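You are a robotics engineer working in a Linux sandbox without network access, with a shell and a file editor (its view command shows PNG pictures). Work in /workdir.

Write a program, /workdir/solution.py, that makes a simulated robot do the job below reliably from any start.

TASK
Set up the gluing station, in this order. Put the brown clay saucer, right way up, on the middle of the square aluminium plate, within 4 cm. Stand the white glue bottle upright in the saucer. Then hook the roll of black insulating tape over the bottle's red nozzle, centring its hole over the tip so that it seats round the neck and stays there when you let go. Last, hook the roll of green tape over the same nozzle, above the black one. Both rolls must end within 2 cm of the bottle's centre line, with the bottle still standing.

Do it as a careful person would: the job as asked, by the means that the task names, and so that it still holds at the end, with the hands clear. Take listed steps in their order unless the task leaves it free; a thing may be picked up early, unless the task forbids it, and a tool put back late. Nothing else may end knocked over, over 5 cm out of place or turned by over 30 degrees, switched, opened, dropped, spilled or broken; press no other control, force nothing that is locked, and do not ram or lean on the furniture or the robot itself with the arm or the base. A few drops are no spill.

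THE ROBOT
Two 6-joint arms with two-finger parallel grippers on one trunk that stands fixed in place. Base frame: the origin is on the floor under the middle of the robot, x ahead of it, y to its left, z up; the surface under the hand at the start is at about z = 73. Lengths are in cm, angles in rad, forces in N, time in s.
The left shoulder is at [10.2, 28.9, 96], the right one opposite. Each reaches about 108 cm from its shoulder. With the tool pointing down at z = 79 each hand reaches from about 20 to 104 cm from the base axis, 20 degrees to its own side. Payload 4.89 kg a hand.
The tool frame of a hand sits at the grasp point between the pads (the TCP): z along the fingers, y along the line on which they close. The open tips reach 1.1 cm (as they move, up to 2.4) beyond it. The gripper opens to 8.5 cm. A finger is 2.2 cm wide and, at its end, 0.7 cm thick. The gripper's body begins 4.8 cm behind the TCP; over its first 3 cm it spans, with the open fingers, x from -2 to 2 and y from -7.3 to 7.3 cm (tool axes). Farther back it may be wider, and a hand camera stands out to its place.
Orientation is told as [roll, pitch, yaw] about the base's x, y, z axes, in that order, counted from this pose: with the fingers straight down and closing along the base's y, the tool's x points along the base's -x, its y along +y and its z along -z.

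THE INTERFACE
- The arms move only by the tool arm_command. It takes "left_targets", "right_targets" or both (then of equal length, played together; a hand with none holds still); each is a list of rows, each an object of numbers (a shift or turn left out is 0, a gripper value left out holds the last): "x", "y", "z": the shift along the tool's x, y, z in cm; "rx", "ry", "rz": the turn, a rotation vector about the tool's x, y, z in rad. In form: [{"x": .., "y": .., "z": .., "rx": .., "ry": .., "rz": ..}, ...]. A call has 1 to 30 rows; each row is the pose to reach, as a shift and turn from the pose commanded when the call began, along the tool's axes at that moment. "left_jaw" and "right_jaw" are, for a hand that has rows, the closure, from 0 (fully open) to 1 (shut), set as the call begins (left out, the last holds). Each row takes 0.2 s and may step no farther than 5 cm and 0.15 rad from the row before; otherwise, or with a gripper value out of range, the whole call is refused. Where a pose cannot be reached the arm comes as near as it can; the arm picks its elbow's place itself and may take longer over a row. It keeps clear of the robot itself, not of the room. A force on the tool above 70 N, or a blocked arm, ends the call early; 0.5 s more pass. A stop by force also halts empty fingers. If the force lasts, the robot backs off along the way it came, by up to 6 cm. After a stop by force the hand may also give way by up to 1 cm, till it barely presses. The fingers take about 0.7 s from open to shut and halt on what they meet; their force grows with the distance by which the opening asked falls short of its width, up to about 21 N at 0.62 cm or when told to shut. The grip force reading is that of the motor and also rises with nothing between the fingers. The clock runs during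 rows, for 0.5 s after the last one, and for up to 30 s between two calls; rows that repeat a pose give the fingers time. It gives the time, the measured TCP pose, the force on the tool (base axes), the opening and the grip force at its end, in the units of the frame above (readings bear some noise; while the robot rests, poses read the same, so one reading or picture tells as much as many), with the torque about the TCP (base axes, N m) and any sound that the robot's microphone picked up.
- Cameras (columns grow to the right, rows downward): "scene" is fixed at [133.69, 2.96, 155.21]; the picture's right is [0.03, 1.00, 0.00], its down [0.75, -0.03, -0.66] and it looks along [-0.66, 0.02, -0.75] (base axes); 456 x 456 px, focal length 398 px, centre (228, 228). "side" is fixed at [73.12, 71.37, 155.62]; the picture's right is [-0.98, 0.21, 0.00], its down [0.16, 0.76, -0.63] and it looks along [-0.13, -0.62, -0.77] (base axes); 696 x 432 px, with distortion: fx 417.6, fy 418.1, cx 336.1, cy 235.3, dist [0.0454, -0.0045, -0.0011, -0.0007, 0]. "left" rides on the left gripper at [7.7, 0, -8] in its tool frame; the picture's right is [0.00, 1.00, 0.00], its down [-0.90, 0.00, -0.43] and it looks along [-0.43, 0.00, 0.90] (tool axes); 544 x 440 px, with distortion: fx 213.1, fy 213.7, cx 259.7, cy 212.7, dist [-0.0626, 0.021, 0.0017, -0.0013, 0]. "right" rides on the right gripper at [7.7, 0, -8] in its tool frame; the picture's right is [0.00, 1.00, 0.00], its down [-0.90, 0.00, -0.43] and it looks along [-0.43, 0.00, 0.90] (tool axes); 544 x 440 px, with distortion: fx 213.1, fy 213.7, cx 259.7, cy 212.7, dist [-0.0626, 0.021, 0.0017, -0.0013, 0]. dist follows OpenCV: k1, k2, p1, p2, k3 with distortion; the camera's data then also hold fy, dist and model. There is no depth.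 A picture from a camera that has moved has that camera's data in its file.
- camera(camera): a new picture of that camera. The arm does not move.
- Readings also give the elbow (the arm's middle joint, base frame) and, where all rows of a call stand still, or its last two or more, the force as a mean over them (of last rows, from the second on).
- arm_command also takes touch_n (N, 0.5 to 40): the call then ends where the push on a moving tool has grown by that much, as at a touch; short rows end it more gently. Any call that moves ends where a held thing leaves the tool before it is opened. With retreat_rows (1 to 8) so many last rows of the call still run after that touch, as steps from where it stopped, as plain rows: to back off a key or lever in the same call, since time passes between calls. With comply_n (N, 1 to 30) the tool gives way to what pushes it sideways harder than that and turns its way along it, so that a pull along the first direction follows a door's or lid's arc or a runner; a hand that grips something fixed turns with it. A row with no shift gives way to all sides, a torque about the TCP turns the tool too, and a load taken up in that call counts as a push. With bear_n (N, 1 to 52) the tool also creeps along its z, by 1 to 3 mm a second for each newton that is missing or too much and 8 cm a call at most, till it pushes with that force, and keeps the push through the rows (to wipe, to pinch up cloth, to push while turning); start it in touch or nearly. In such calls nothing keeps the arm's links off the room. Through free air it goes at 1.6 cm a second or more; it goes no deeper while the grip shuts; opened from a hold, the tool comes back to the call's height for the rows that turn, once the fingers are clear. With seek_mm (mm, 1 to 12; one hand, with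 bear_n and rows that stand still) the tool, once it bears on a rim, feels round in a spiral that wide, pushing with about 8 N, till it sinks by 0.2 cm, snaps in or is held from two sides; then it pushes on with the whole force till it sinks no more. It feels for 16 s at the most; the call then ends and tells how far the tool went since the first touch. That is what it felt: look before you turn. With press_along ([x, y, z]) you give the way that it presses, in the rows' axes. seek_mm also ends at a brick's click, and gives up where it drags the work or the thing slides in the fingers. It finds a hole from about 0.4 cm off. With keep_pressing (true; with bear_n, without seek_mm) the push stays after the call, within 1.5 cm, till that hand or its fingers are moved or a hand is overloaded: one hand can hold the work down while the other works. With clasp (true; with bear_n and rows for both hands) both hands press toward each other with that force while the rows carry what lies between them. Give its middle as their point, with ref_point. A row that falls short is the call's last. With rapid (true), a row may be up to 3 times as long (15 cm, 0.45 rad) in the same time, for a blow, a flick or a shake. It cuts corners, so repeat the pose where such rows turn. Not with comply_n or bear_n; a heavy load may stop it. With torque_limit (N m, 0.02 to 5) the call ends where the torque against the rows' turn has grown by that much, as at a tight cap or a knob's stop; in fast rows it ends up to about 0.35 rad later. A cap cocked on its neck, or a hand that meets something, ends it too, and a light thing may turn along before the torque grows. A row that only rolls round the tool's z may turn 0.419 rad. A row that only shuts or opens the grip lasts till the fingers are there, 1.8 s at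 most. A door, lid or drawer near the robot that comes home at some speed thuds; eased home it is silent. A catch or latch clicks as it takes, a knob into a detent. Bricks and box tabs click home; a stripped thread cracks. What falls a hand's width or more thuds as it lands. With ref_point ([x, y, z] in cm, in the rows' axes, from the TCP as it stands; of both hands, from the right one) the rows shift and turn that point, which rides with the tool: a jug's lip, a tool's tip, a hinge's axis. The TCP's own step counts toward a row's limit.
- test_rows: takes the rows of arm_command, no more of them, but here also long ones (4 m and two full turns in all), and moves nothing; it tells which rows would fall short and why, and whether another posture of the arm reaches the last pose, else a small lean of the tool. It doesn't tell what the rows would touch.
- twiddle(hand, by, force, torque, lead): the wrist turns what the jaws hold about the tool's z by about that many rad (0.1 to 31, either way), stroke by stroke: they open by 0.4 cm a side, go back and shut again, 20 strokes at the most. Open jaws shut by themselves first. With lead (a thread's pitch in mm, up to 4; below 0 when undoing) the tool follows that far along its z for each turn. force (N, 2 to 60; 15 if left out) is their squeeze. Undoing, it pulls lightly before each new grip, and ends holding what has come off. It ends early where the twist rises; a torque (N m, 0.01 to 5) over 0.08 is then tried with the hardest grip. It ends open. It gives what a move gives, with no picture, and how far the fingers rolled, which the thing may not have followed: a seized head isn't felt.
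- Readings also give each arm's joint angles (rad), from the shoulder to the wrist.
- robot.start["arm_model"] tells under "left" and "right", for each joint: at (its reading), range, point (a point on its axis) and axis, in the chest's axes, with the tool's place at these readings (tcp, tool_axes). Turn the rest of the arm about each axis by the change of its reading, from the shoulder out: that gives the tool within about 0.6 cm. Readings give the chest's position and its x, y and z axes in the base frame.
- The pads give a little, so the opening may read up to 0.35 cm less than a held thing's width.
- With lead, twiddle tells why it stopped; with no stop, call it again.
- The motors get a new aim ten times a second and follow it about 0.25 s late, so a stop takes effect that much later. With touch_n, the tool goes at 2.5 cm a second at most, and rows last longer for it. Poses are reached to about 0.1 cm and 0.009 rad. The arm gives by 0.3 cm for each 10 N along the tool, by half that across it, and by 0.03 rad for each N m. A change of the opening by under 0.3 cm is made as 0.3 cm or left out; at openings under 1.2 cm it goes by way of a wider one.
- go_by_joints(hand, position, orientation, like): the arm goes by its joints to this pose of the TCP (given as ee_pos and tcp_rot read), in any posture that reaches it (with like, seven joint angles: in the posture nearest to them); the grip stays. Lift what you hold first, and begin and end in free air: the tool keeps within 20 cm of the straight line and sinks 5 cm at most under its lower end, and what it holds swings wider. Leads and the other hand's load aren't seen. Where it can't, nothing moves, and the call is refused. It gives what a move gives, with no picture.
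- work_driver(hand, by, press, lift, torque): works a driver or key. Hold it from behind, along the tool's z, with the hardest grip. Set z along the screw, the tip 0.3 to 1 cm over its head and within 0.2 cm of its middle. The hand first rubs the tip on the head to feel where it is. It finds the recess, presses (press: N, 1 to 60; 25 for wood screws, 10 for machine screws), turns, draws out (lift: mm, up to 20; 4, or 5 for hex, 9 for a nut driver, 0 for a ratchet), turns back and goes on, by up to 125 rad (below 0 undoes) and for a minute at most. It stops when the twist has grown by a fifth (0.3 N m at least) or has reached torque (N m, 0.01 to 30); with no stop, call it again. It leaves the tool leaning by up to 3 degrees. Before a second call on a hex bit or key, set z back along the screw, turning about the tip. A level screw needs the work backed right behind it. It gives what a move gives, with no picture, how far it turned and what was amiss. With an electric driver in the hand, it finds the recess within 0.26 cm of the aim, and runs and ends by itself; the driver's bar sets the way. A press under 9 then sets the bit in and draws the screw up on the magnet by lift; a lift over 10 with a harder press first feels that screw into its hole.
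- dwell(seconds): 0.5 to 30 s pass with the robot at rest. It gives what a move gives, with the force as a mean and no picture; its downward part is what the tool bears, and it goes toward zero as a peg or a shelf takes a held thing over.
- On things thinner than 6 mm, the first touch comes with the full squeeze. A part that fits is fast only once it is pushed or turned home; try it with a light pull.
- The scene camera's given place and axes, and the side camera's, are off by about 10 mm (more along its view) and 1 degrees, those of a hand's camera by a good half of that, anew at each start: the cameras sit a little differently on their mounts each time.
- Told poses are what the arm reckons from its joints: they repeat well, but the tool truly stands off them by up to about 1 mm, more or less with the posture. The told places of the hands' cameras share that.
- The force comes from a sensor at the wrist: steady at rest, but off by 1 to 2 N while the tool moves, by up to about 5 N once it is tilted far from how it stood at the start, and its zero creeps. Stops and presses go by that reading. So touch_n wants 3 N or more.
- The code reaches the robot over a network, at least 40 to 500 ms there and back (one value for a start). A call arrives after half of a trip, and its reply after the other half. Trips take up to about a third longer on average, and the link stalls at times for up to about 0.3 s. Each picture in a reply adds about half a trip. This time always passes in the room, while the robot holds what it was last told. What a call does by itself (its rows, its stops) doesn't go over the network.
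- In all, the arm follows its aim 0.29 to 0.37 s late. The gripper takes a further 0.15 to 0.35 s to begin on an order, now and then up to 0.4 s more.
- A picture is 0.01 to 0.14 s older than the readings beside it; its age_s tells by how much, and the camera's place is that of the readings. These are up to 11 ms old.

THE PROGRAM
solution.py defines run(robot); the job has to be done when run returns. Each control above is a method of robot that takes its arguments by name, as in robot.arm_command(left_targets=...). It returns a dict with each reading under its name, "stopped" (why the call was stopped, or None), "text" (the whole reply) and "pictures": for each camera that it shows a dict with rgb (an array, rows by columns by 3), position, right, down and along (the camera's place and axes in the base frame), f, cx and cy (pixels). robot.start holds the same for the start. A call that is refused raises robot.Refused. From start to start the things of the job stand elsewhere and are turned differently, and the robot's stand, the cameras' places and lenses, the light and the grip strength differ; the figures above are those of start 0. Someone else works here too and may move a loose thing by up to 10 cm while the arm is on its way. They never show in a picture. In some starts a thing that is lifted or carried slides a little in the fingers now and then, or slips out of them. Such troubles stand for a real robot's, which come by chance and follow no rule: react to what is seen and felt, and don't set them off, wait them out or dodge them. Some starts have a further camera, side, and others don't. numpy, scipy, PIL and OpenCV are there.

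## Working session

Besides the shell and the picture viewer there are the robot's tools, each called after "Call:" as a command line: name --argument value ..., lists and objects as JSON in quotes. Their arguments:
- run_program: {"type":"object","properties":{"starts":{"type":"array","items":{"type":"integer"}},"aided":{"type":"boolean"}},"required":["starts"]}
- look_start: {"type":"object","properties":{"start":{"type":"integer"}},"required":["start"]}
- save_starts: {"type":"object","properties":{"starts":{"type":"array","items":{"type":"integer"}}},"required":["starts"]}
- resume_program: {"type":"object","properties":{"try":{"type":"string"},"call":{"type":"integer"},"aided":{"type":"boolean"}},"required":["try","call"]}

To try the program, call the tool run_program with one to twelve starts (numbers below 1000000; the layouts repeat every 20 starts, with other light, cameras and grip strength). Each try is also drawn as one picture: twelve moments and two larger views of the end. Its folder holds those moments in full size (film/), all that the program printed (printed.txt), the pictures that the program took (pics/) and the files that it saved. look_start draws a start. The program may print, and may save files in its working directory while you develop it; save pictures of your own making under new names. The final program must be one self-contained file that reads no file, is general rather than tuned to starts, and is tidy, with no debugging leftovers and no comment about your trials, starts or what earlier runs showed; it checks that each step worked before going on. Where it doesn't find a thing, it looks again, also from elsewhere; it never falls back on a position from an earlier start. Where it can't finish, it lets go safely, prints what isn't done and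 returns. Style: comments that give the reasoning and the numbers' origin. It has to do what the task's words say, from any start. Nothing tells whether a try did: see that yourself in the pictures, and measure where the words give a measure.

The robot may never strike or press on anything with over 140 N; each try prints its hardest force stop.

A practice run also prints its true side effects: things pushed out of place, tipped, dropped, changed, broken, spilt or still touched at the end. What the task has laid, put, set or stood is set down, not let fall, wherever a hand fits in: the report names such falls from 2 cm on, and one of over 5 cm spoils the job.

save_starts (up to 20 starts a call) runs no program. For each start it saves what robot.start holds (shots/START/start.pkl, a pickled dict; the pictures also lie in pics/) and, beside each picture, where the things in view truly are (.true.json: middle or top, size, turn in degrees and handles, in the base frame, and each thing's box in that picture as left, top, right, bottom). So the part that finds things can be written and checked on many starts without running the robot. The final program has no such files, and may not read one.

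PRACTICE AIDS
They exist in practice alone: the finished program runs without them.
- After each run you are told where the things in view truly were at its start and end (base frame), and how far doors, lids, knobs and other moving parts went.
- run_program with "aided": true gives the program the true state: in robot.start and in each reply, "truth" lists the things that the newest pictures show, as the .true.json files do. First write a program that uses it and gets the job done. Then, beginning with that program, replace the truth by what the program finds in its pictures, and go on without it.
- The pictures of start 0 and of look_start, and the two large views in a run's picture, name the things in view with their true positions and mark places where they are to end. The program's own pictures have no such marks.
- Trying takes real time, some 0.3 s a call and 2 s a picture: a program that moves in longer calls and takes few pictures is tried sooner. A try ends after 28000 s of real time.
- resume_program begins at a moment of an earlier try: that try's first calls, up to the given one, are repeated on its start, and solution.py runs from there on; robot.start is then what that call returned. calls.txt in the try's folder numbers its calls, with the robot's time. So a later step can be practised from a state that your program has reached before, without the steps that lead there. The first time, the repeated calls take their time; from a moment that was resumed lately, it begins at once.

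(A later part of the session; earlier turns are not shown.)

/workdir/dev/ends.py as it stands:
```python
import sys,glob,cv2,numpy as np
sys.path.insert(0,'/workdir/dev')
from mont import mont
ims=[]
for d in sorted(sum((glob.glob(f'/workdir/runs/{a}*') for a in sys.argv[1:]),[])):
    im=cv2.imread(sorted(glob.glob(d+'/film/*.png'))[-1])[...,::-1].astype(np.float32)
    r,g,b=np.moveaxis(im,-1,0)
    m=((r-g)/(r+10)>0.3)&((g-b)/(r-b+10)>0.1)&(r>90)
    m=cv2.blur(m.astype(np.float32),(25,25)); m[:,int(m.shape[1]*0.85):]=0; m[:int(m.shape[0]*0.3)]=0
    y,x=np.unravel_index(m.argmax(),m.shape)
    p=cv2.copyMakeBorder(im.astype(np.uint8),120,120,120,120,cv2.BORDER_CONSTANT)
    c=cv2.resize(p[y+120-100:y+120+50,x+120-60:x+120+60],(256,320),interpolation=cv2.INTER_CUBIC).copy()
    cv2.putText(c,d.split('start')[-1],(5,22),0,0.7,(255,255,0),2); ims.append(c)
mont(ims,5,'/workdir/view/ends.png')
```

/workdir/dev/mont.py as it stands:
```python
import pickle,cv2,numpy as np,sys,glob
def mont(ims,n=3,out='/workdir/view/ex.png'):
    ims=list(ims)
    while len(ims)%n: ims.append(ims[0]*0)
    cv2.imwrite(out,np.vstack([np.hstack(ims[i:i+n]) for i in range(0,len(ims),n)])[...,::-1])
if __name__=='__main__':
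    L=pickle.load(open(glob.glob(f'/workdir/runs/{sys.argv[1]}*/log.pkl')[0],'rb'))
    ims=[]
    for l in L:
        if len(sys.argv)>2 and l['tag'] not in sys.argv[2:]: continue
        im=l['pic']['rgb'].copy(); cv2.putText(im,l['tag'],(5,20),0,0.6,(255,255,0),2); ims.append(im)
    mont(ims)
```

View /workdir/view/ends.png

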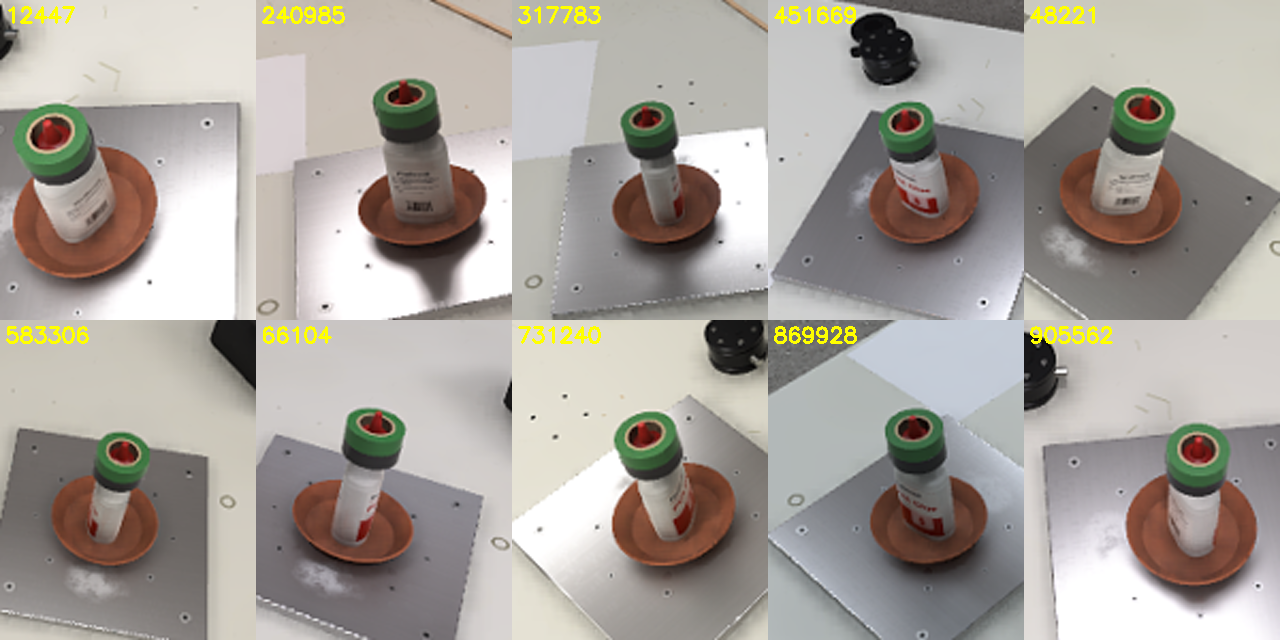

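Call:
run_program --starts '[520730,77451,398112,654093,21874,943615,186256,809937,35578,472199]'

```text
start 520730: the program ran to its end; ended at 193 s after 100 calls; force stops 0; side effects: none; picture: runs/019_start520730/film.png
truly, at the start (base frame, cm): clay saucer middle [63.8, 10.1, 74.2], turned -79.0 degrees; aluminium base plate top [94.1, 5.4, 74.3], turned 0.0 degrees; glue bottle middle [84.2, 49.9, 81.7], turned -147.0 degrees; plant saucer top [63.8, 10.1, 73.5], turned -79.0 degrees; insulating tape middle [63.7, 45.0, 73.9], turned 39.0 degrees; insulating tape middle [89.4, -23.5, 73.9], turned -159.0 degrees; adapter flange middle [64.1, -16.6, 74.0], turned 0.0 degrees; force sensor middle [70.1, -10.4, 75.5], turned 10.0 degrees
truly, at the end (base frame, cm): clay saucer middle [93.7, 5.7, 75.5], turned -12.0 degrees; aluminium base plate top [94.1, 5.4, 74.3], turned 0.0 degrees; glue bottle middle [93.5, 5.6, 83.5], turned -175.0 degrees; plant saucer top [93.7, 5.7, 74.8], turned -12.0 degrees; insulating tape middle [93.5, 5.6, 87.8], turned 12.0 degrees; insulating tape middle [93.5, 5.6, 89.7], turned -144.0 degrees; short wooden stick middle [77.5, -34.7, 73.3], turned to 0.0 degrees (shut 0.0, open 100.0); short wooden stick middle [80.8, -39.8, 73.3], turned to 0.0 degrees (shut 0.0, open 100.0); short wooden stick middle [84.0, -44.8, 73.3], turned -57.0 degrees; short wooden stick middle [87.3, -49.8, 73.3], turned to -0.0 degrees (shut 0.0, open 100.0); adapter flange middle [64.1, -16.6, 74.0], turned 0.0 degrees; thumb nut middle [68.9, -17.6, 73.5], turned 0.0 degrees; long wooden stick middle [98.5, -67.8, 103.8], turned 0.0 degrees; long wooden stick middle [98.5, -67.8, 109.4], turned to 0.0 degrees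 (shut 0.0, open 100.0); long wooden stick middle [98.5, -67.8, 98.2], turned to -0.0 degrees (shut 0.0, open 100.0)
truly, parts that move: short wooden stick turns from 0 (shut) to 100 (open) degrees: 0 at the start, 0 to 0 on the way, 0 at the end; short wooden stick turns from 0 (shut) to 100 (open) degrees: 0 at the start, 0 to 0 on the way, 0 at the end; short wooden stick turns from 0 (shut) to 100 (open) degrees: -0 at the start, -0 to -0 on the way, -0 at the end; short wooden stick turns from 0 (shut) to 100 (open) degrees: -0 at the start, -0 to -0 on the way, -0 at the end; long wooden stick turns from 0 (shut) to 100 (open) degrees: 0 at the start, 0 to 0 on the way, 0 at the end; long wooden stick turns from 0 (shut) to 100 (open) degrees: -0 at the start, -0 to -0 on the way, -0 at the end; sensor case lid turns from 0 (shut) to 105 (open) degrees: -0 at the start, -0 to -0 on the way, -0 at the end
The gluing station is set up.

start 77451: the program ran to its end; ended at 176 s after 93 calls; force stops 0; side effects: none; picture: runs/019_start77451/film.png
truly, at the start (base frame, cm): clay saucer middle [64.4, 21.9, 74.2], turned -178.0 degrees; aluminium base plate top [89.1, 0.4, 74.3], turned 0.0 degrees; glue bottle middle [83.1, 26.6, 81.7], turned 46.0 degrees; plant saucer top [64.4, 21.9, 73.5], turned -178.0 degrees; insulating tape middle [77.0, 36.0, 73.9], turned -56.0 degrees; insulating tape middle [78.5, -42.5, 73.9], turned -111.0 degrees; force sensor middle [65.1, -15.4, 75.5], turned 10.0 degrees; adapter flange middle [59.1, -21.6, 74.0], turned 0.0 degrees
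truly, at the end (base frame, cm): clay saucer middle [89.1, 0.6, 75.5], turned 166.0 degrees; aluminium base plate top [89.1, 0.4, 74.3], turned 0.0 degrees; glue bottle middle [88.9, 0.7, 83.5], turned 30.0 degrees; plant saucer top [89.1, 0.6, 74.8], turned 166.0 degrees; insulating tape middle [88.9, 0.7, 87.8], turned -78.0 degrees; insulating tape middle [88.9, 0.7, 89.7], turned -84.0 degrees; short wooden stick middle [72.5, -39.8, 73.3], turned to 0.0 degrees (shut 0.0, open 100.0); short wooden stick middle [75.7, -44.8, 73.3], turned to 0.0 degrees (shut 0.0, open 100.0); short wooden stick middle [79.0, -49.8, 73.3], turned -57.0 degrees; adapter flange middle [59.1, -21.6, 74.0], turned 0.0 degrees; thumb nut middle [63.9, -22.6, 73.5], turned 0.0 degrees; short wooden stick middle [82.3, -54.9, 73.3], turned to -0.0 degrees (shut 0.0, open 100.0); force sensor middle [65.1, -15.4, 75.5], turned 10.0 degrees; long wooden stick middle [93.5, -72.8, 98.2], turned to -0.0 degrees (shut 0.0, open 100.0); short wooden stick middle [85.5, -59.9, 73.3], turned to -0.0 degrees (shut 0.0, open 100.0); long wooden stick middle [93.5, -72.8, 92.6], turned to -0.0 degrees (shut 0.0, open 100.0)
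truly, parts that move: sensor case lid turns from 0 (shut) to 105 (open) degrees: -0 at the start, -0 to -0 on the way, -0 at the end; short wooden stick turns from 0 (shut) to 100 (open) degrees: 0 at the start, 0 to 0 on the way, 0 at the end; short wooden stick turns from 0 (shut) to 100 (open) degrees: 0 at the start, 0 to 0 on the way, 0 at the end; short wooden stick turns from 0 (shut) to 100 (open) degrees: -0 at the start, -0 to -0 on the way, -0 at the end; short wooden stick turns from 0 (shut) to 100 (open) degrees: -0 at the start, -0 to -0 on the way, -0 at the end; vice handle turns from 0 (shut) to 4368 (open) degrees: 708.4 at the start, 708.4 to 708.4 on the way, 708.4 at the end; long wooden stick turns from 0 (shut) to 100 (open) degrees: -0 at the start, -0 to -0 on the way, -0 at the end; vice jaw slides from 0 (shut) to 36 (open) mm: 5.9 at the start, 5.9 to 5.9 on the way, 5.9 at the end
The gluing station is set up.

start 398112: the program ran to its end; ended at 253 s after 126 calls; force stops 0; side effects: none; picture: runs/019_start398112/film.png
truly, at the start (base frame, cm): clay saucer middle [57.1, 22.9, 74.2], turned -91.0 degrees; aluminium base plate top [89.1, 0.4, 74.3], turned 0.0 degrees; glue bottle middle [81.0, 26.8, 81.7], turned 32.0 degrees; plant saucer top [57.1, 22.9, 73.5], turned -91.0 degrees; insulating tape middle [74.2, 54.3, 73.9], turned -168.0 degrees; insulating tape middle [82.4, -38.6, 73.9], turned 140.0 degrees; force sensor middle [65.1, -15.4, 75.5], turned 10.0 degrees; adapter flange middle [59.1, -21.6, 74.0], turned 0.0 degrees; thumb nut middle [63.9, -22.6, 73.5], turned 0.0 degrees
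truly, at the end (base frame, cm): clay saucer middle [88.9, 0.8, 75.5], turned -21.0 degrees; aluminium base plate top [89.1, 0.4, 74.3], turned 0.0 degrees; glue bottle middle [88.8, 1.0, 83.5], turned 17.0 degrees; plant saucer top [88.9, 0.8, 74.8], turned -21.0 degrees; insulating tape middle [88.8, 1.0, 87.8], turned 152.0 degrees; insulating tape middle [88.8, 1.0, 89.7], turned 165.0 degrees; short wooden stick middle [72.5, -39.7, 73.3], turned to 0.0 degrees (shut 0.0, open 100.0); short wooden stick middle [75.8, -44.8, 73.3], turned to 0.0 degrees (shut 0.0, open 100.0); short wooden stick middle [79.0, -49.8, 73.3], turned -57.0 degrees; adapter flange middle [59.1, -21.6, 74.0], turned 0.0 degrees; thumb nut middle [63.9, -22.6, 73.5], turned 0.0 degrees; short wooden stick middle [82.3, -54.8, 73.3], turned to -0.0 degrees (shut 0.0, open 100.0); force sensor middle [65.1, -15.4, 75.5], turned 10.0 degrees; long wooden stick middle [93.5, -72.8, 98.2], turned to -0.0 degrees (shut 0.0, open 100.0); short wooden stick middle [85.5, -59.9, 73.3], turned to -0.0 degrees (shut 0.0, open 100.0); long wooden stick middle [93.5, -72.8, 92.6], turned to -0.0 degrees (shut 0.0, open 100.0)
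truly, parts that move: sensor case lid turns from 0 (shut) to 105 (open) degrees: -0 at the start, -0 to -0 on the way, -0 at the end; short wooden stick turns from 0 (shut) to 100 (open) degrees: 0 at the start, 0 to 0 on the way, 0 at the end; short wooden stick turns from 0 (shut) to 100 (open) degrees: 0 at the start, 0 to 0 on the way, 0 at the end; short wooden stick turns from 0 (shut) to 100 (open) degrees: -0 at the start, -0 to -0 on the way, -0 at the end; short wooden stick turns from 0 (shut) to 100 (open) degrees: -0 at the start, -0 to -0 on the way, -0 at the end; vice handle turns from 0 (shut) to 4368 (open) degrees: 708.4 at the start, 708.4 to 708.4 on the way, 708.4 at the end; long wooden stick turns from 0 (shut) to 100 (open) degrees: -0 at the start, -0 to -0 on the way, -0 at the end; long wooden stick turns from 0 (shut) to 100 (open) degrees: -0 at the start, -0 to -0 on the way, -0 at the end
The saucer: it slipped out of the fingers.
The gluing station is set up.

start 654093: the program ran to its end; ended at 218 s after 96 calls; force stops 0; side effects: none; picture: runs/019_start654093/film.png
truly, at the start (base frame, cm): clay saucer middle [70.9, 6.0, 74.2], turned -106.0 degrees; aluminium base plate top [94.1, 0.4, 74.3], turned 0.0 degrees; glue bottle middle [78.0, 36.3, 81.7], turned -44.0 degrees; plant saucer top [70.9, 6.0, 73.5], turned -106.0 degrees; insulating tape middle [62.7, 47.2, 73.9], turned 98.0 degrees; insulating tape middle [83.4, -26.8, 73.9], turned -68.0 degrees; adapter flange middle [64.1, -21.6, 74.0], turned 0.0 degrees; force sensor middle [70.1, -15.4, 75.5], turned 10.0 degrees; thumb nut middle [68.9, -22.6, 73.5], turned 0.0 degrees
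truly, at the end (base frame, cm): clay saucer middle [94.1, 0.3, 75.5], turned -134.0 degrees; aluminium base plate top [94.1, 0.4, 74.3], turned 0.0 degrees; glue bottle middle [94.2, 0.3, 83.5], turned -65.0 degrees; plant saucer top [94.1, 0.3, 74.8], turned -134.0 degrees; insulating tape middle [94.2, 0.2, 87.8], turned 60.0 degrees; insulating tape middle [94.2, 0.3, 89.7], turned -53.0 degrees; short wooden stick middle [77.5, -39.7, 73.3], turned to 0.0 degrees (shut 0.0, open 100.0); short wooden stick middle [80.8, -44.8, 73.3], turned to 0.0 degrees (shut 0.0, open 100.0); adapter flange middle [64.1, -21.6, 74.0], turned 0.0 degrees; short wooden stick middle [84.0, -49.8, 73.3], turned -57.0 degrees; thumb nut middle [68.9, -22.6, 73.5], turned 0.0 degrees; short wooden stick middle [87.3, -54.8, 73.3], turned to -0.0 degrees (shut 0.0, open 100.0); force sensor middle [70.1, -15.4, 75.5], turned 10.0 degrees
truly, parts that move: short wooden stick turns from 0 (shut) to 100 (open) degrees: 0 at the start, 0 to 0 on the way, 0 at the end; short wooden stick turns from 0 (shut) to 100 (open) degrees: 0 at the start, 0 to 0 on the way, 0 at the end; short wooden stick turns from 0 (shut) to 100 (open) degrees: -0 at the start, -0 to -0 on the way, -0 at the end; short wooden stick turns from 0 (shut) to 100 (open) degrees: -0 at the start, -0 to -0 on the way, -0 at the end; sensor case lid turns from 0 (shut) to 105 (open) degrees: -0 at the start, -0 to -0 on the way, -0 at the end
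The gluing station is set up.

start 21874: the program ran to its end; ended at 259 s after 119 calls; force stops 0; side effects: none; picture: runs/019_start21874/film.png
truly, at the start (base frame, cm): clay saucer middle [66.8, 3.5, 74.2], turned 153.0 degrees; aluminium base plate top [89.1, 0.4, 74.3], turned 0.0 degrees; glue bottle middle [90.6, 25.5, 81.7], turned 165.0 degrees; plant saucer top [66.8, 3.5, 73.5], turned 153.0 degrees; insulating tape middle [66.7, 43.7, 73.9], turned 145.0 degrees; insulating tape middle [89.9, -36.6, 73.9], turned -101.0 degrees; force sensor middle [65.1, -15.4, 75.5], turned 10.0 degrees; adapter flange middle [59.1, -21.6, 74.0], turned 0.0 degrees; thumb nut middle [63.9, -22.6, 73.5], turned 0.0 degrees
truly, at the end (base frame, cm): clay saucer middle [89.3, 0.7, 75.5], turned 145.0 degrees; aluminium base plate top [89.1, 0.4, 74.3], turned 0.0 degrees; glue bottle middle [89.2, 0.6, 83.5], turned 150.0 degrees; plant saucer top [89.3, 0.7, 74.8], turned 145.0 degrees; insulating tape middle [89.2, 0.6, 87.8], turned 118.0 degrees; insulating tape middle [89.2, 0.6, 89.7], turned -77.0 degrees; short wooden stick middle [72.5, -39.7, 73.3], turned to 0.0 degrees (shut 0.0, open 100.0); short wooden stick middle [75.8, -44.8, 73.3], turned to 0.0 degrees (shut 0.0, open 100.0); short wooden stick middle [79.0, -49.8, 73.3], turned -57.0 degrees; adapter flange middle [59.1, -21.6, 74.0], turned 0.0 degrees; thumb nut middle [63.9, -22.6, 73.5], turned 0.0 degrees; short wooden stick middle [82.3, -54.8, 73.3], turned to -0.0 degrees (shut 0.0, open 100.0); force sensor middle [65.1, -15.4, 75.5], turned 10.0 degrees; long wooden stick middle [93.5, -72.8, 98.2], turned to -0.0 degrees (shut 0.0, open 100.0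); short wooden stick middle [85.5, -59.9, 73.3], turned to -0.0 degrees (shut 0.0, open 100.0)
truly, parts that move: sensor case lid turns from 0 (shut) to 105 (open) degrees: -0 at the start, -0 to -0 on the way, -0 at the end; short wooden stick turns from 0 (shut) to 100 (open) degrees: 0 at the start, 0 to 0 on the way, 0 at the end; short wooden stick turns from 0 (shut) to 100 (open) degrees: 0 at the start, 0 to 0 on the way, 0 at the end; short wooden stick turns from 0 (shut) to 100 (open) degrees: -0 at the start, -0 to -0 on the way, -0 at the end; short wooden stick turns from 0 (shut) to 100 (open) degrees: -0 at the start, -0 to -0 on the way, -0 at the end; vice handle turns from 0 (shut) to 4368 (open) degrees: 708.4 at the start, 708.4 to 708.4 on the way, 708.4 at the end; long wooden stick turns from 0 (shut) to 100 (open) degrees: -0 at the start, -0 to -0 on the way, -0 at the end; vice jaw slides from 0 (shut) to 36 (open) mm: 5.9 at the start, 5.9 to 5.9 on the way, 5.9 at the end
The saucer: it is not where it was.
The gluing station is set up.

start 943615: the program ran to its end; ended at 196 s after 94 calls; force stops 0; side effects: none; picture: runs/019_start943615/film.png
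truly, at the start (base frame, cm): clay saucer middle [69.5, 15.1, 74.2], turned 91.0 degrees; aluminium base plate top [94.1, 0.4, 74.3], turned 0.0 degrees; glue bottle middle [67.1, 27.9, 81.7], turned -68.0 degrees; plant saucer top [69.5, 15.1, 73.5], turned 91.0 degrees; insulating tape middle [66.0, 46.6, 73.9], turned 69.0 degrees; insulating tape middle [76.9, -29.6, 73.9], turned -113.0 degrees; adapter flange middle [64.1, -21.6, 74.0], turned 0.0 degrees; force sensor middle [70.1, -15.4, 75.5], turned 10.0 degrees; thumb nut middle [68.9, -22.6, 73.5], turned 0.0 degrees
truly, at the end (base frame, cm): clay saucer middle [94.1, 0.6, 75.5], turned 98.0 degrees; aluminium base plate top [94.1, 0.4, 74.3], turned 0.0 degrees; glue bottle middle [94.0, 0.6, 83.5], turned -80.0 degrees; plant saucer top [94.1, 0.6, 74.8], turned 98.0 degrees; insulating tape middle [94.0, 0.6, 87.8], turned 38.0 degrees; insulating tape middle [94.0, 0.6, 89.7], turned -97.0 degrees; short wooden stick middle [77.5, -39.7, 73.3], turned to 0.0 degrees (shut 0.0, open 100.0); short wooden stick middle [80.8, -44.8, 73.3], turned to 0.0 degrees (shut 0.0, open 100.0); adapter flange middle [64.1, -21.6, 74.0], turned 0.0 degrees; short wooden stick middle [84.0, -49.8, 73.3], turned -57.0 degrees; thumb nut middle [68.9, -22.6, 73.5], turned 0.0 degrees; short wooden stick middle [87.3, -54.8, 73.3], turned to -0.0 degrees (shut 0.0, open 100.0); force sensor middle [70.1, -15.4, 75.5], turned 10.0 degrees
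truly, parts that move: short wooden stick turns from 0 (shut) to 100 (open) degrees: 0 at the start, 0 to 0 on the way, 0 at the end; short wooden stick turns from 0 (shut) to 100 (open) degrees: 0 at the start, 0 to 0 on the way, 0 at the end; short wooden stick turns from 0 (shut) to 100 (open) degrees: -0 at the start, -0 to -0 on the way, -0 at the end; short wooden stick turns from 0 (shut) to 100 (open) degrees: -0 at the start, -0 to -0 on the way, -0 at the end; sensor case lid turns from 0 (shut) to 105 (open) degrees: -0 at the start, -0 to -0 on the way, -0 at the end; vice handle turns from 0 (shut) to 4368 (open) degrees: 708.4 at the start, 708.4 to 708.4 on the way, 708.4 at the end
The gluing station is set up.

start 186256: the program ran to its end; ended at 195 s after 102 calls; force stops 0; side effects: none; picture: runs/019_start186256/film.png
truly, at the start (base frame, cm): clay saucer middle [63.6, 11.8, 74.2], turned -24.0 degrees; aluminium base plate top [89.1, 5.4, 74.3], turned 0.0 degrees; glue bottle middle [95.0, 31.8, 81.7], turned -46.0 degrees; plant saucer top [63.6, 11.8, 73.5], turned -24.0 degrees; insulating tape middle [57.7, 33.0, 73.9], turned -57.0 degrees; insulating tape middle [70.6, -29.0, 73.9], turned -54.0 degrees; force sensor middle [65.1, -10.4, 75.5], turned 10.0 degrees; adapter flange middle [59.1, -16.6, 74.0], turned 0.0 degrees; thumb nut middle [63.9, -17.6, 73.5], turned 0.0 degrees
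truly, at the end (base frame, cm): clay saucer middle [89.1, 5.6, 75.5], turned -31.0 degrees; aluminium base plate top [89.1, 5.4, 74.3], turned 0.0 degrees; glue bottle middle [89.0, 5.7, 83.5], turned -64.0 degrees; plant saucer top [89.1, 5.6, 74.8], turned -31.0 degrees; insulating tape middle [89.0, 5.7, 87.8], turned -71.0 degrees; insulating tape middle [89.0, 5.7, 89.7], turned -35.0 degrees; short wooden stick middle [72.7, -35.0, 73.3], turned to 0.0 degrees (shut 0.0, open 100.0); short wooden stick middle [75.9, -40.0, 73.3], turned to 0.0 degrees (shut 0.0, open 100.0); short wooden stick middle [79.2, -45.1, 73.3], turned -57.0 degrees; long wooden stick middle [93.5, -67.8, 103.8], turned 0.0 degrees; short wooden stick middle [82.4, -50.1, 73.3], turned to -0.0 degrees (shut 0.0, open 100.0); long wooden stick middle [93.5, -67.8, 109.4], turned to 0.0 degrees (shut 0.0, open 100.0); long wooden stick middle [93.5, -67.8, 98.2], turned to -0.0 degrees (shut 0.0, open 100.0); long wooden stick middle [93.5, -67.8, 115.0], turned to 0.0 degrees (shut 0.0, open 100.0); long wooden stick middle [93.5, -67.8, 92.6], turned to -0.0 degrees (shut 0.0, open 100.0); long wooden stick middle [93.5, -67.8, 120.5], turned to 0.0 degrees (shut 0.0, open 100.0)
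truly, parts that move: sensor case lid turns from 0 (shut) to 105 (open) degrees: -0 at the start, -0 to -0 on the way, -0 at the end; short wooden stick turns from 0 (shut) to 100 (open) degrees: 0 at the start, 0 to 0 on the way, 0 at the end; short wooden stick turns from 0 (shut) to 100 (open) degrees: 0 at the start, 0 to 0 on the way, 0 at the end; short wooden stick turns from 0 (shut) to 100 (open) degrees: -0 at the start, -0 to -0 on the way, -0 at the end; short wooden stick turns from 0 (shut) to 100 (open) degrees: -0 at the start, -0 to -0 on the way, -0 at the end; long wooden stick turns from 0 (shut) to 100 (open) degrees: 0 at the start, 0 to 0 on the way, 0 at the end; long wooden stick turns from 0 (shut) to 100 (open) degrees: -0 at the start, -0 to -0 on the way, -0 at the end; long wooden stick turns from 0 (shut) to 100 (open) degrees: 0 at the start, 0 to 0 on the way, 0 at the end
The gluing station is set up.

start 809937: the program ran to its end; ended at 215 s after 110 calls; force stops 0; side effects: none; picture: runs/019_start809937/film.png
truly, at the start (base frame, cm): clay saucer middle [64.6, 17.8, 74.2], turned 46.0 degrees; aluminium base plate top [89.1, 5.4, 74.3], turned 0.0 degrees; glue bottle middle [86.5, 28.1, 81.7], turned 134.0 degrees; plant saucer top [64.6, 17.8, 73.5], turned 46.0 degrees; insulating tape middle [56.0, 38.7, 73.9], turned -158.0 degrees; insulating tape middle [87.2, -45.3, 73.9], turned -86.0 degrees; force sensor middle [65.1, -10.4, 75.5], turned 10.0 degrees; adapter flange middle [59.1, -16.6, 74.0], turned 0.0 degrees; thumb nut middle [63.9, -17.6, 73.5], turned 0.0 degrees; short wooden stick middle [72.5, -34.7, 73.3], turned to 0.0 degrees (shut 0.0, open 100.0); short wooden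 stick middle [75.8, -39.8, 73.3], turned to 0.0 degrees (shut 0.0, open 100.0); short wooden stick middle [79.0, -44.8, 73.3], turned -57.0 degrees
truly, at the end (base frame, cm): clay saucer middle [89.2, 5.3, 75.5], turned 50.0 degrees; aluminium base plate top [89.1, 5.4, 74.3], turned 0.0 degrees; glue bottle middle [89.1, 5.2, 83.5], turned 119.0 degrees; plant saucer top [89.2, 5.3, 74.8], turned 50.0 degrees; insulating tape middle [89.1, 5.2, 87.8], turned 172.0 degrees; insulating tape middle [89.1, 5.3, 89.7], turned -55.0 degrees; short wooden stick middle [72.5, -34.7, 73.3], turned to 0.0 degrees (shut 0.0, open 100.0); short wooden stick middle [75.8, -39.8, 73.3], turned to 0.0 degrees (shut 0.0, open 100.0); short wooden stick middle [79.0, -44.8, 73.3], turned -57.0 degrees; short wooden stick middle [82.3, -49.8, 73.3], turned to -0.0 degrees (shut 0.0, open 100.0); long wooden stick middle [93.5, -67.8, 103.8], turned 0.0 degrees; long wooden stick middle [93.5, -67.8, 98.2], turned to -0.0 degrees (shut 0.0, open 100.0); long wooden stick middle [93.5, -67.8, 92.6], turned to -0.0 degrees (shut 0.0, open 100.0); short wooden stick middle [85.5, -54.9, 73.3], turned to -0.0 degrees (shut 0.0, open 100.0); vice handle middle [85.1, -65.6, 78.0], turned to 708.4 degrees (shut 0.0, open 4368.0); adapter flange middle [59.1, -16.6, 74.0], turned 0.0 degrees
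truly, parts that move: short wooden stick turns from 0 (shut) to 100 (open) degrees: 0 at the start, 0 to 0 on the way, 0 at the end; short wooden stick turns from 0 (shut) to 100 (open) degrees: 0 at the start, 0 to 0 on the way, 0 at the end; sensor case lid turns from 0 (shut) to 105 (open) degrees: -0 at the start, -0 to -0 on the way, -0 at the end; short wooden stick turns from 0 (shut) to 100 (open) degrees: -0 at the start, -0 to -0 on the way, -0 at the end; short wooden stick turns from 0 (shut) to 100 (open) degrees: -0 at the start, -0 to -0 on the way, -0 at the end; vice handle turns from 0 (shut) to 4368 (open) degrees: 708.4 at the start, 708.4 to 708.4 on the way, 708.4 at the end; vice jaw slides from 0 (shut) to 36 (open) mm: 5.9 at the start, 5.9 to 5.9 on the way, 5.9 at the end; long wooden stick turns from 0 (shut) to 100 (open) degrees: -0 at the start, -0 to -0 on the way, -0 at the end
The saucer: it is not where it was.
The gluing station is set up.

start 35578: the program ran to its end; ended at 201 s after 110 calls; force stops 0; side effects: none; picture: runs/019_start35578/film.png
truly, at the start (base frame, cm): clay saucer middle [68.2, -1.6, 74.2], turned -115.0 degrees; aluminium base plate top [89.1, -4.6, 74.3], turned 0.0 degrees; glue bottle middle [80.6, 33.7, 81.7], turned 121.0 degrees; plant saucer top [68.2, -1.6, 73.5], turned -115.0 degrees; insulating tape middle [82.1, 21.8, 73.9], turned 111.0 degrees; insulating tape middle [96.8, -26.2, 73.9], turned -14.0 degrees; force sensor middle [65.1, -20.4, 75.5], turned 10.0 degrees; adapter flange middle [59.1, -26.6, 74.0], turned 0.0 degrees; thumb nut middle [63.9, -27.6, 73.5], turned 0.0 degrees; short wooden stick middle [72.5, -44.7, 73.3], turned to 0.0 degrees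 (shut 0.0, open 100.0)
truly, at the end (base frame, cm): clay saucer middle [88.9, -4.5, 75.5], turned -147.0 degrees; aluminium base plate top [89.1, -4.6, 74.3], turned 0.0 degrees; glue bottle middle [88.7, -4.4, 83.5], turned 98.0 degrees; plant saucer top [88.9, -4.5, 74.8], turned -147.0 degrees; insulating tape middle [88.7, -4.4, 87.8], turned 95.0 degrees; insulating tape middle [88.7, -4.5, 89.7], turned 9.0 degrees; short wooden stick middle [72.5, -44.7, 73.3], turned to 0.0 degrees (shut 0.0, open 100.0); short wooden stick middle [75.8, -49.8, 73.3], turned to 0.0 degrees (shut 0.0, open 100.0); adapter flange middle [59.1, -26.6, 74.0], turned 0.0 degrees; thumb nut middle [63.9, -27.6, 73.5], turned 0.0 degrees; short wooden stick middle [79.0, -54.8, 73.3], turned -57.0 degrees; force sensor middle [65.1, -20.4, 75.5], turned 10.0 degrees; short wooden stick middle [82.3, -59.8, 73.3], turned to -0.0 degrees (shut 0.0, open 100.0)
truly, parts that move: short wooden stick turns from 0 (shut) to 100 (open) degrees: 0 at the start, 0 to 0 on the way, 0 at the end; sensor case lid turns from 0 (shut) to 105 (open) degrees: -0 at the start, -0 to -0 on the way, -0 at the end; short wooden stick turns from 0 (shut) to 100 (open) degrees: 0 at the start, 0 to 0 on the way, 0 at the end; short wooden stick turns from 0 (shut) to 100 (open) degrees: 0 at the start, 0 to 0 on the way, 0 at the end; short wooden stick turns from 0 (shut) to 100 (open) degrees: -0 at the start, -0 to -0 on the way, -0 at the end; short wooden stick turns from 0 (shut) to 100 (open) degrees: -0 at the start, -0 to -0 on the way, -0 at the end
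The saucer: it is not where it was.
The gluing station is set up.

start 472199: the program ran to its end; ended at 214 s after 100 calls; force stops 0; side effects: none; picture: runs/019_start472199/film.png
truly, at the start (base frame, cm): clay saucer middle [60.7, 3.9, 74.2], turned 20.0 degrees; aluminium base plate top [89.1, -4.6, 74.3], turned 0.0 degrees; glue bottle middle [86.7, 28.9, 81.7], turned 55.0 degrees; plant saucer top [60.7, 3.9, 73.5], turned 20.0 degrees; insulating tape middle [74.4, 42.7, 73.9], turned -66.0 degrees; insulating tape middle [91.8, -44.2, 73.9], turned -40.0 degrees; force sensor middle [65.1, -20.4, 75.5], turned 10.0 degrees; adapter flange middle [59.1, -26.6, 74.0], turned 0.0 degrees; thumb nut middle [63.9, -27.6, 73.5], turned 0.0 degrees
truly, at the end (base frame, cm): clay saucer middle [88.7, -4.8, 75.5], turned -6.0 degrees; aluminium base plate top [89.1, -4.6, 74.3], turned 0.0 degrees; glue bottle middle [88.8, -4.7, 83.5], turned 34.0 degrees; plant saucer top [88.7, -4.8, 74.8], turned -6.0 degrees; insulating tape middle [88.8, -4.7, 87.8], turned -96.0 degrees; insulating tape middle [88.8, -4.7, 89.7], turned -4.0 degrees; short wooden stick middle [72.5, -44.7, 73.3], turned to 0.0 degrees (shut 0.0, open 100.0); short wooden stick middle [75.8, -49.8, 73.3], turned to 0.0 degrees (shut 0.0, open 100.0); adapter flange middle [59.1, -26.6, 74.0], turned 0.0 degrees; thumb nut middle [63.9, -27.6, 73.5], turned 0.0 degrees; short wooden stick middle [79.0, -54.8, 73.3], turned -57.0 degrees; force sensor middle [65.1, -20.4, 75.5], turned 10.0 degrees; short wooden stick middle [82.3, -59.8, 73.3], turned to -0.0 degrees (shut 0.0, open 100.0)
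truly, parts that move: sensor case lid turns from 0 (shut) to 105 (open) degrees: -0 at the start, -0 to -0 on the way, -0 at the end; short wooden stick turns from 0 (shut) to 100 (open) degrees: 0 at the start, 0 to 0 on the way, 0 at the end; short wooden stick turns from 0 (shut) to 100 (open) degrees: 0 at the start, 0 to 0 on the way, 0 at the end; short wooden stick turns from 0 (shut) to 100 (open) degrees: -0 at the start, -0 to -0 on the way, -0 at the end; short wooden stick turns from 0 (shut) to 100 (open) degrees: -0 at the start, -0 to -0 on the way, -0 at the end; long wooden stick turns from 0 (shut) to 100 (open) degrees: -0 at the start, -0 to -0 on the way, -0 at the end; long wooden stick turns from 0 (shut) to 100 (open) degrees: -0 at the start, -0 to -0 on the way, -0 at the end; vice jaw slides from 0 (shut) to 36 (open) mm: 5.9 at the start, 5.9 to 5.9 on the way, 5.9 at the end
The gluing station is set up.
```

```bash
cd /workdir; python3 dev/ends.py 019 2>/dev/null; cmp solution.py runs/019_start35578/solution.py && cmp solution.py runs/016_start100/solution.py && echo same
grep -n "open(\|truth\|pickle\|print(" solution.py
echo slips $(cat runs/01[6-9]_*/printed.txt | grep -c slipped) in $(grep -l slipped runs/01[6-9]_*/printed.txt | wc -l); cat runs/01[6-9]_*/printed.txt | sort | uniq -c; echo moved-in $(grep -l "not where" runs/01[6-9]_*/printed.txt | wc -l)
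python3 - <<'E'
import cv2,glob,numpy as np
fs=sorted(glob.glob('/workdir/runs/018_start240985/film/*.png'))[3:9]
cv2.imwrite('/workdir/view/b.png',np.hstack([cv2.resize(cv2.imread(f),(260,260),interpolation=cv2.INTER_AREA) for f in fs])); print([f[-10:] for f in fs])
E
cat runs/018_start240985/calls.txt | wc -l
```

```text
same
1403:                print(f"The {thing.name}: {hitch}.")
1412:        print("The gluing station is set up.")
1414:        print(f"Stopped, as {hitch}. Not in place:", ", ".join(t.name for t in station.things if not t.done))
slips 13 in 9
      5 The black roll: it is not where it was.
      3 The black roll: it slipped out of the fingers.
      3 The glue bottle: it slipped out of the fingers.
     40 The gluing station is set up.
      2 The green roll: it is not where it was.
      5 The green roll: it slipped out of the fingers.
      6 The saucer: it is not where it was.
      2 The saucer: it slipped out of the fingers.
moved-in 13
['03_44s.png', '04_60s.png', '05_79s.png', '06_90s.png', '7_116s.png', '8_138s.png']
122
```

View /workdir/view/ends.png

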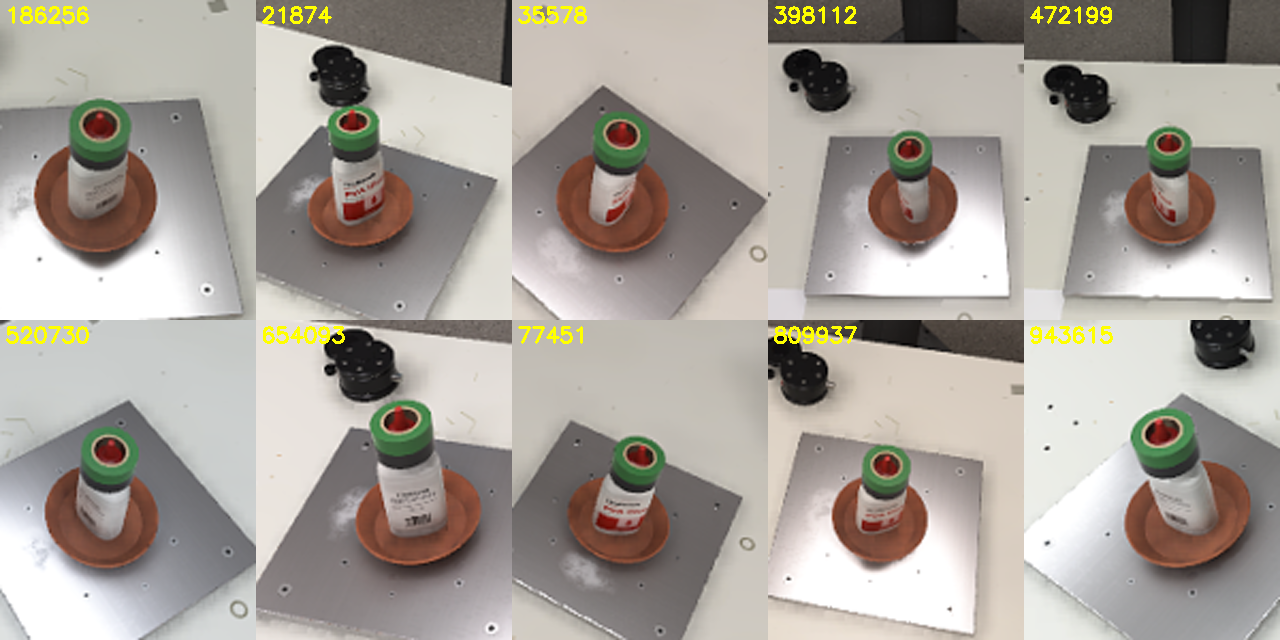

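View /workdir/view/b.png

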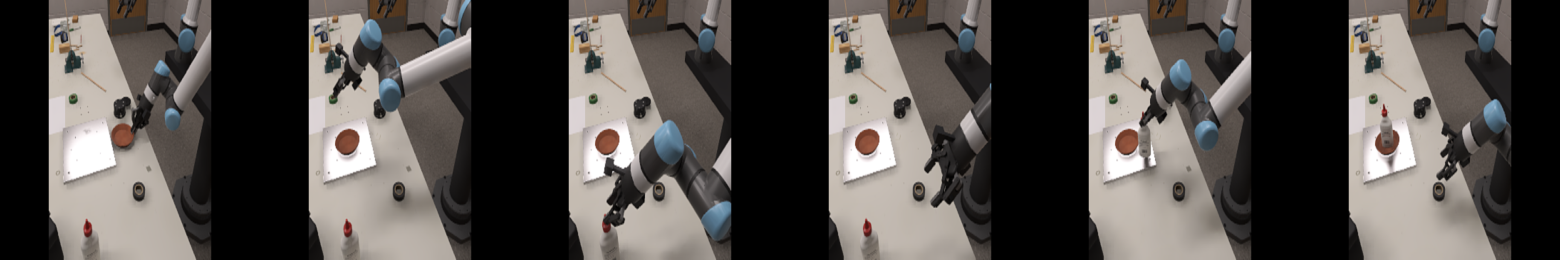

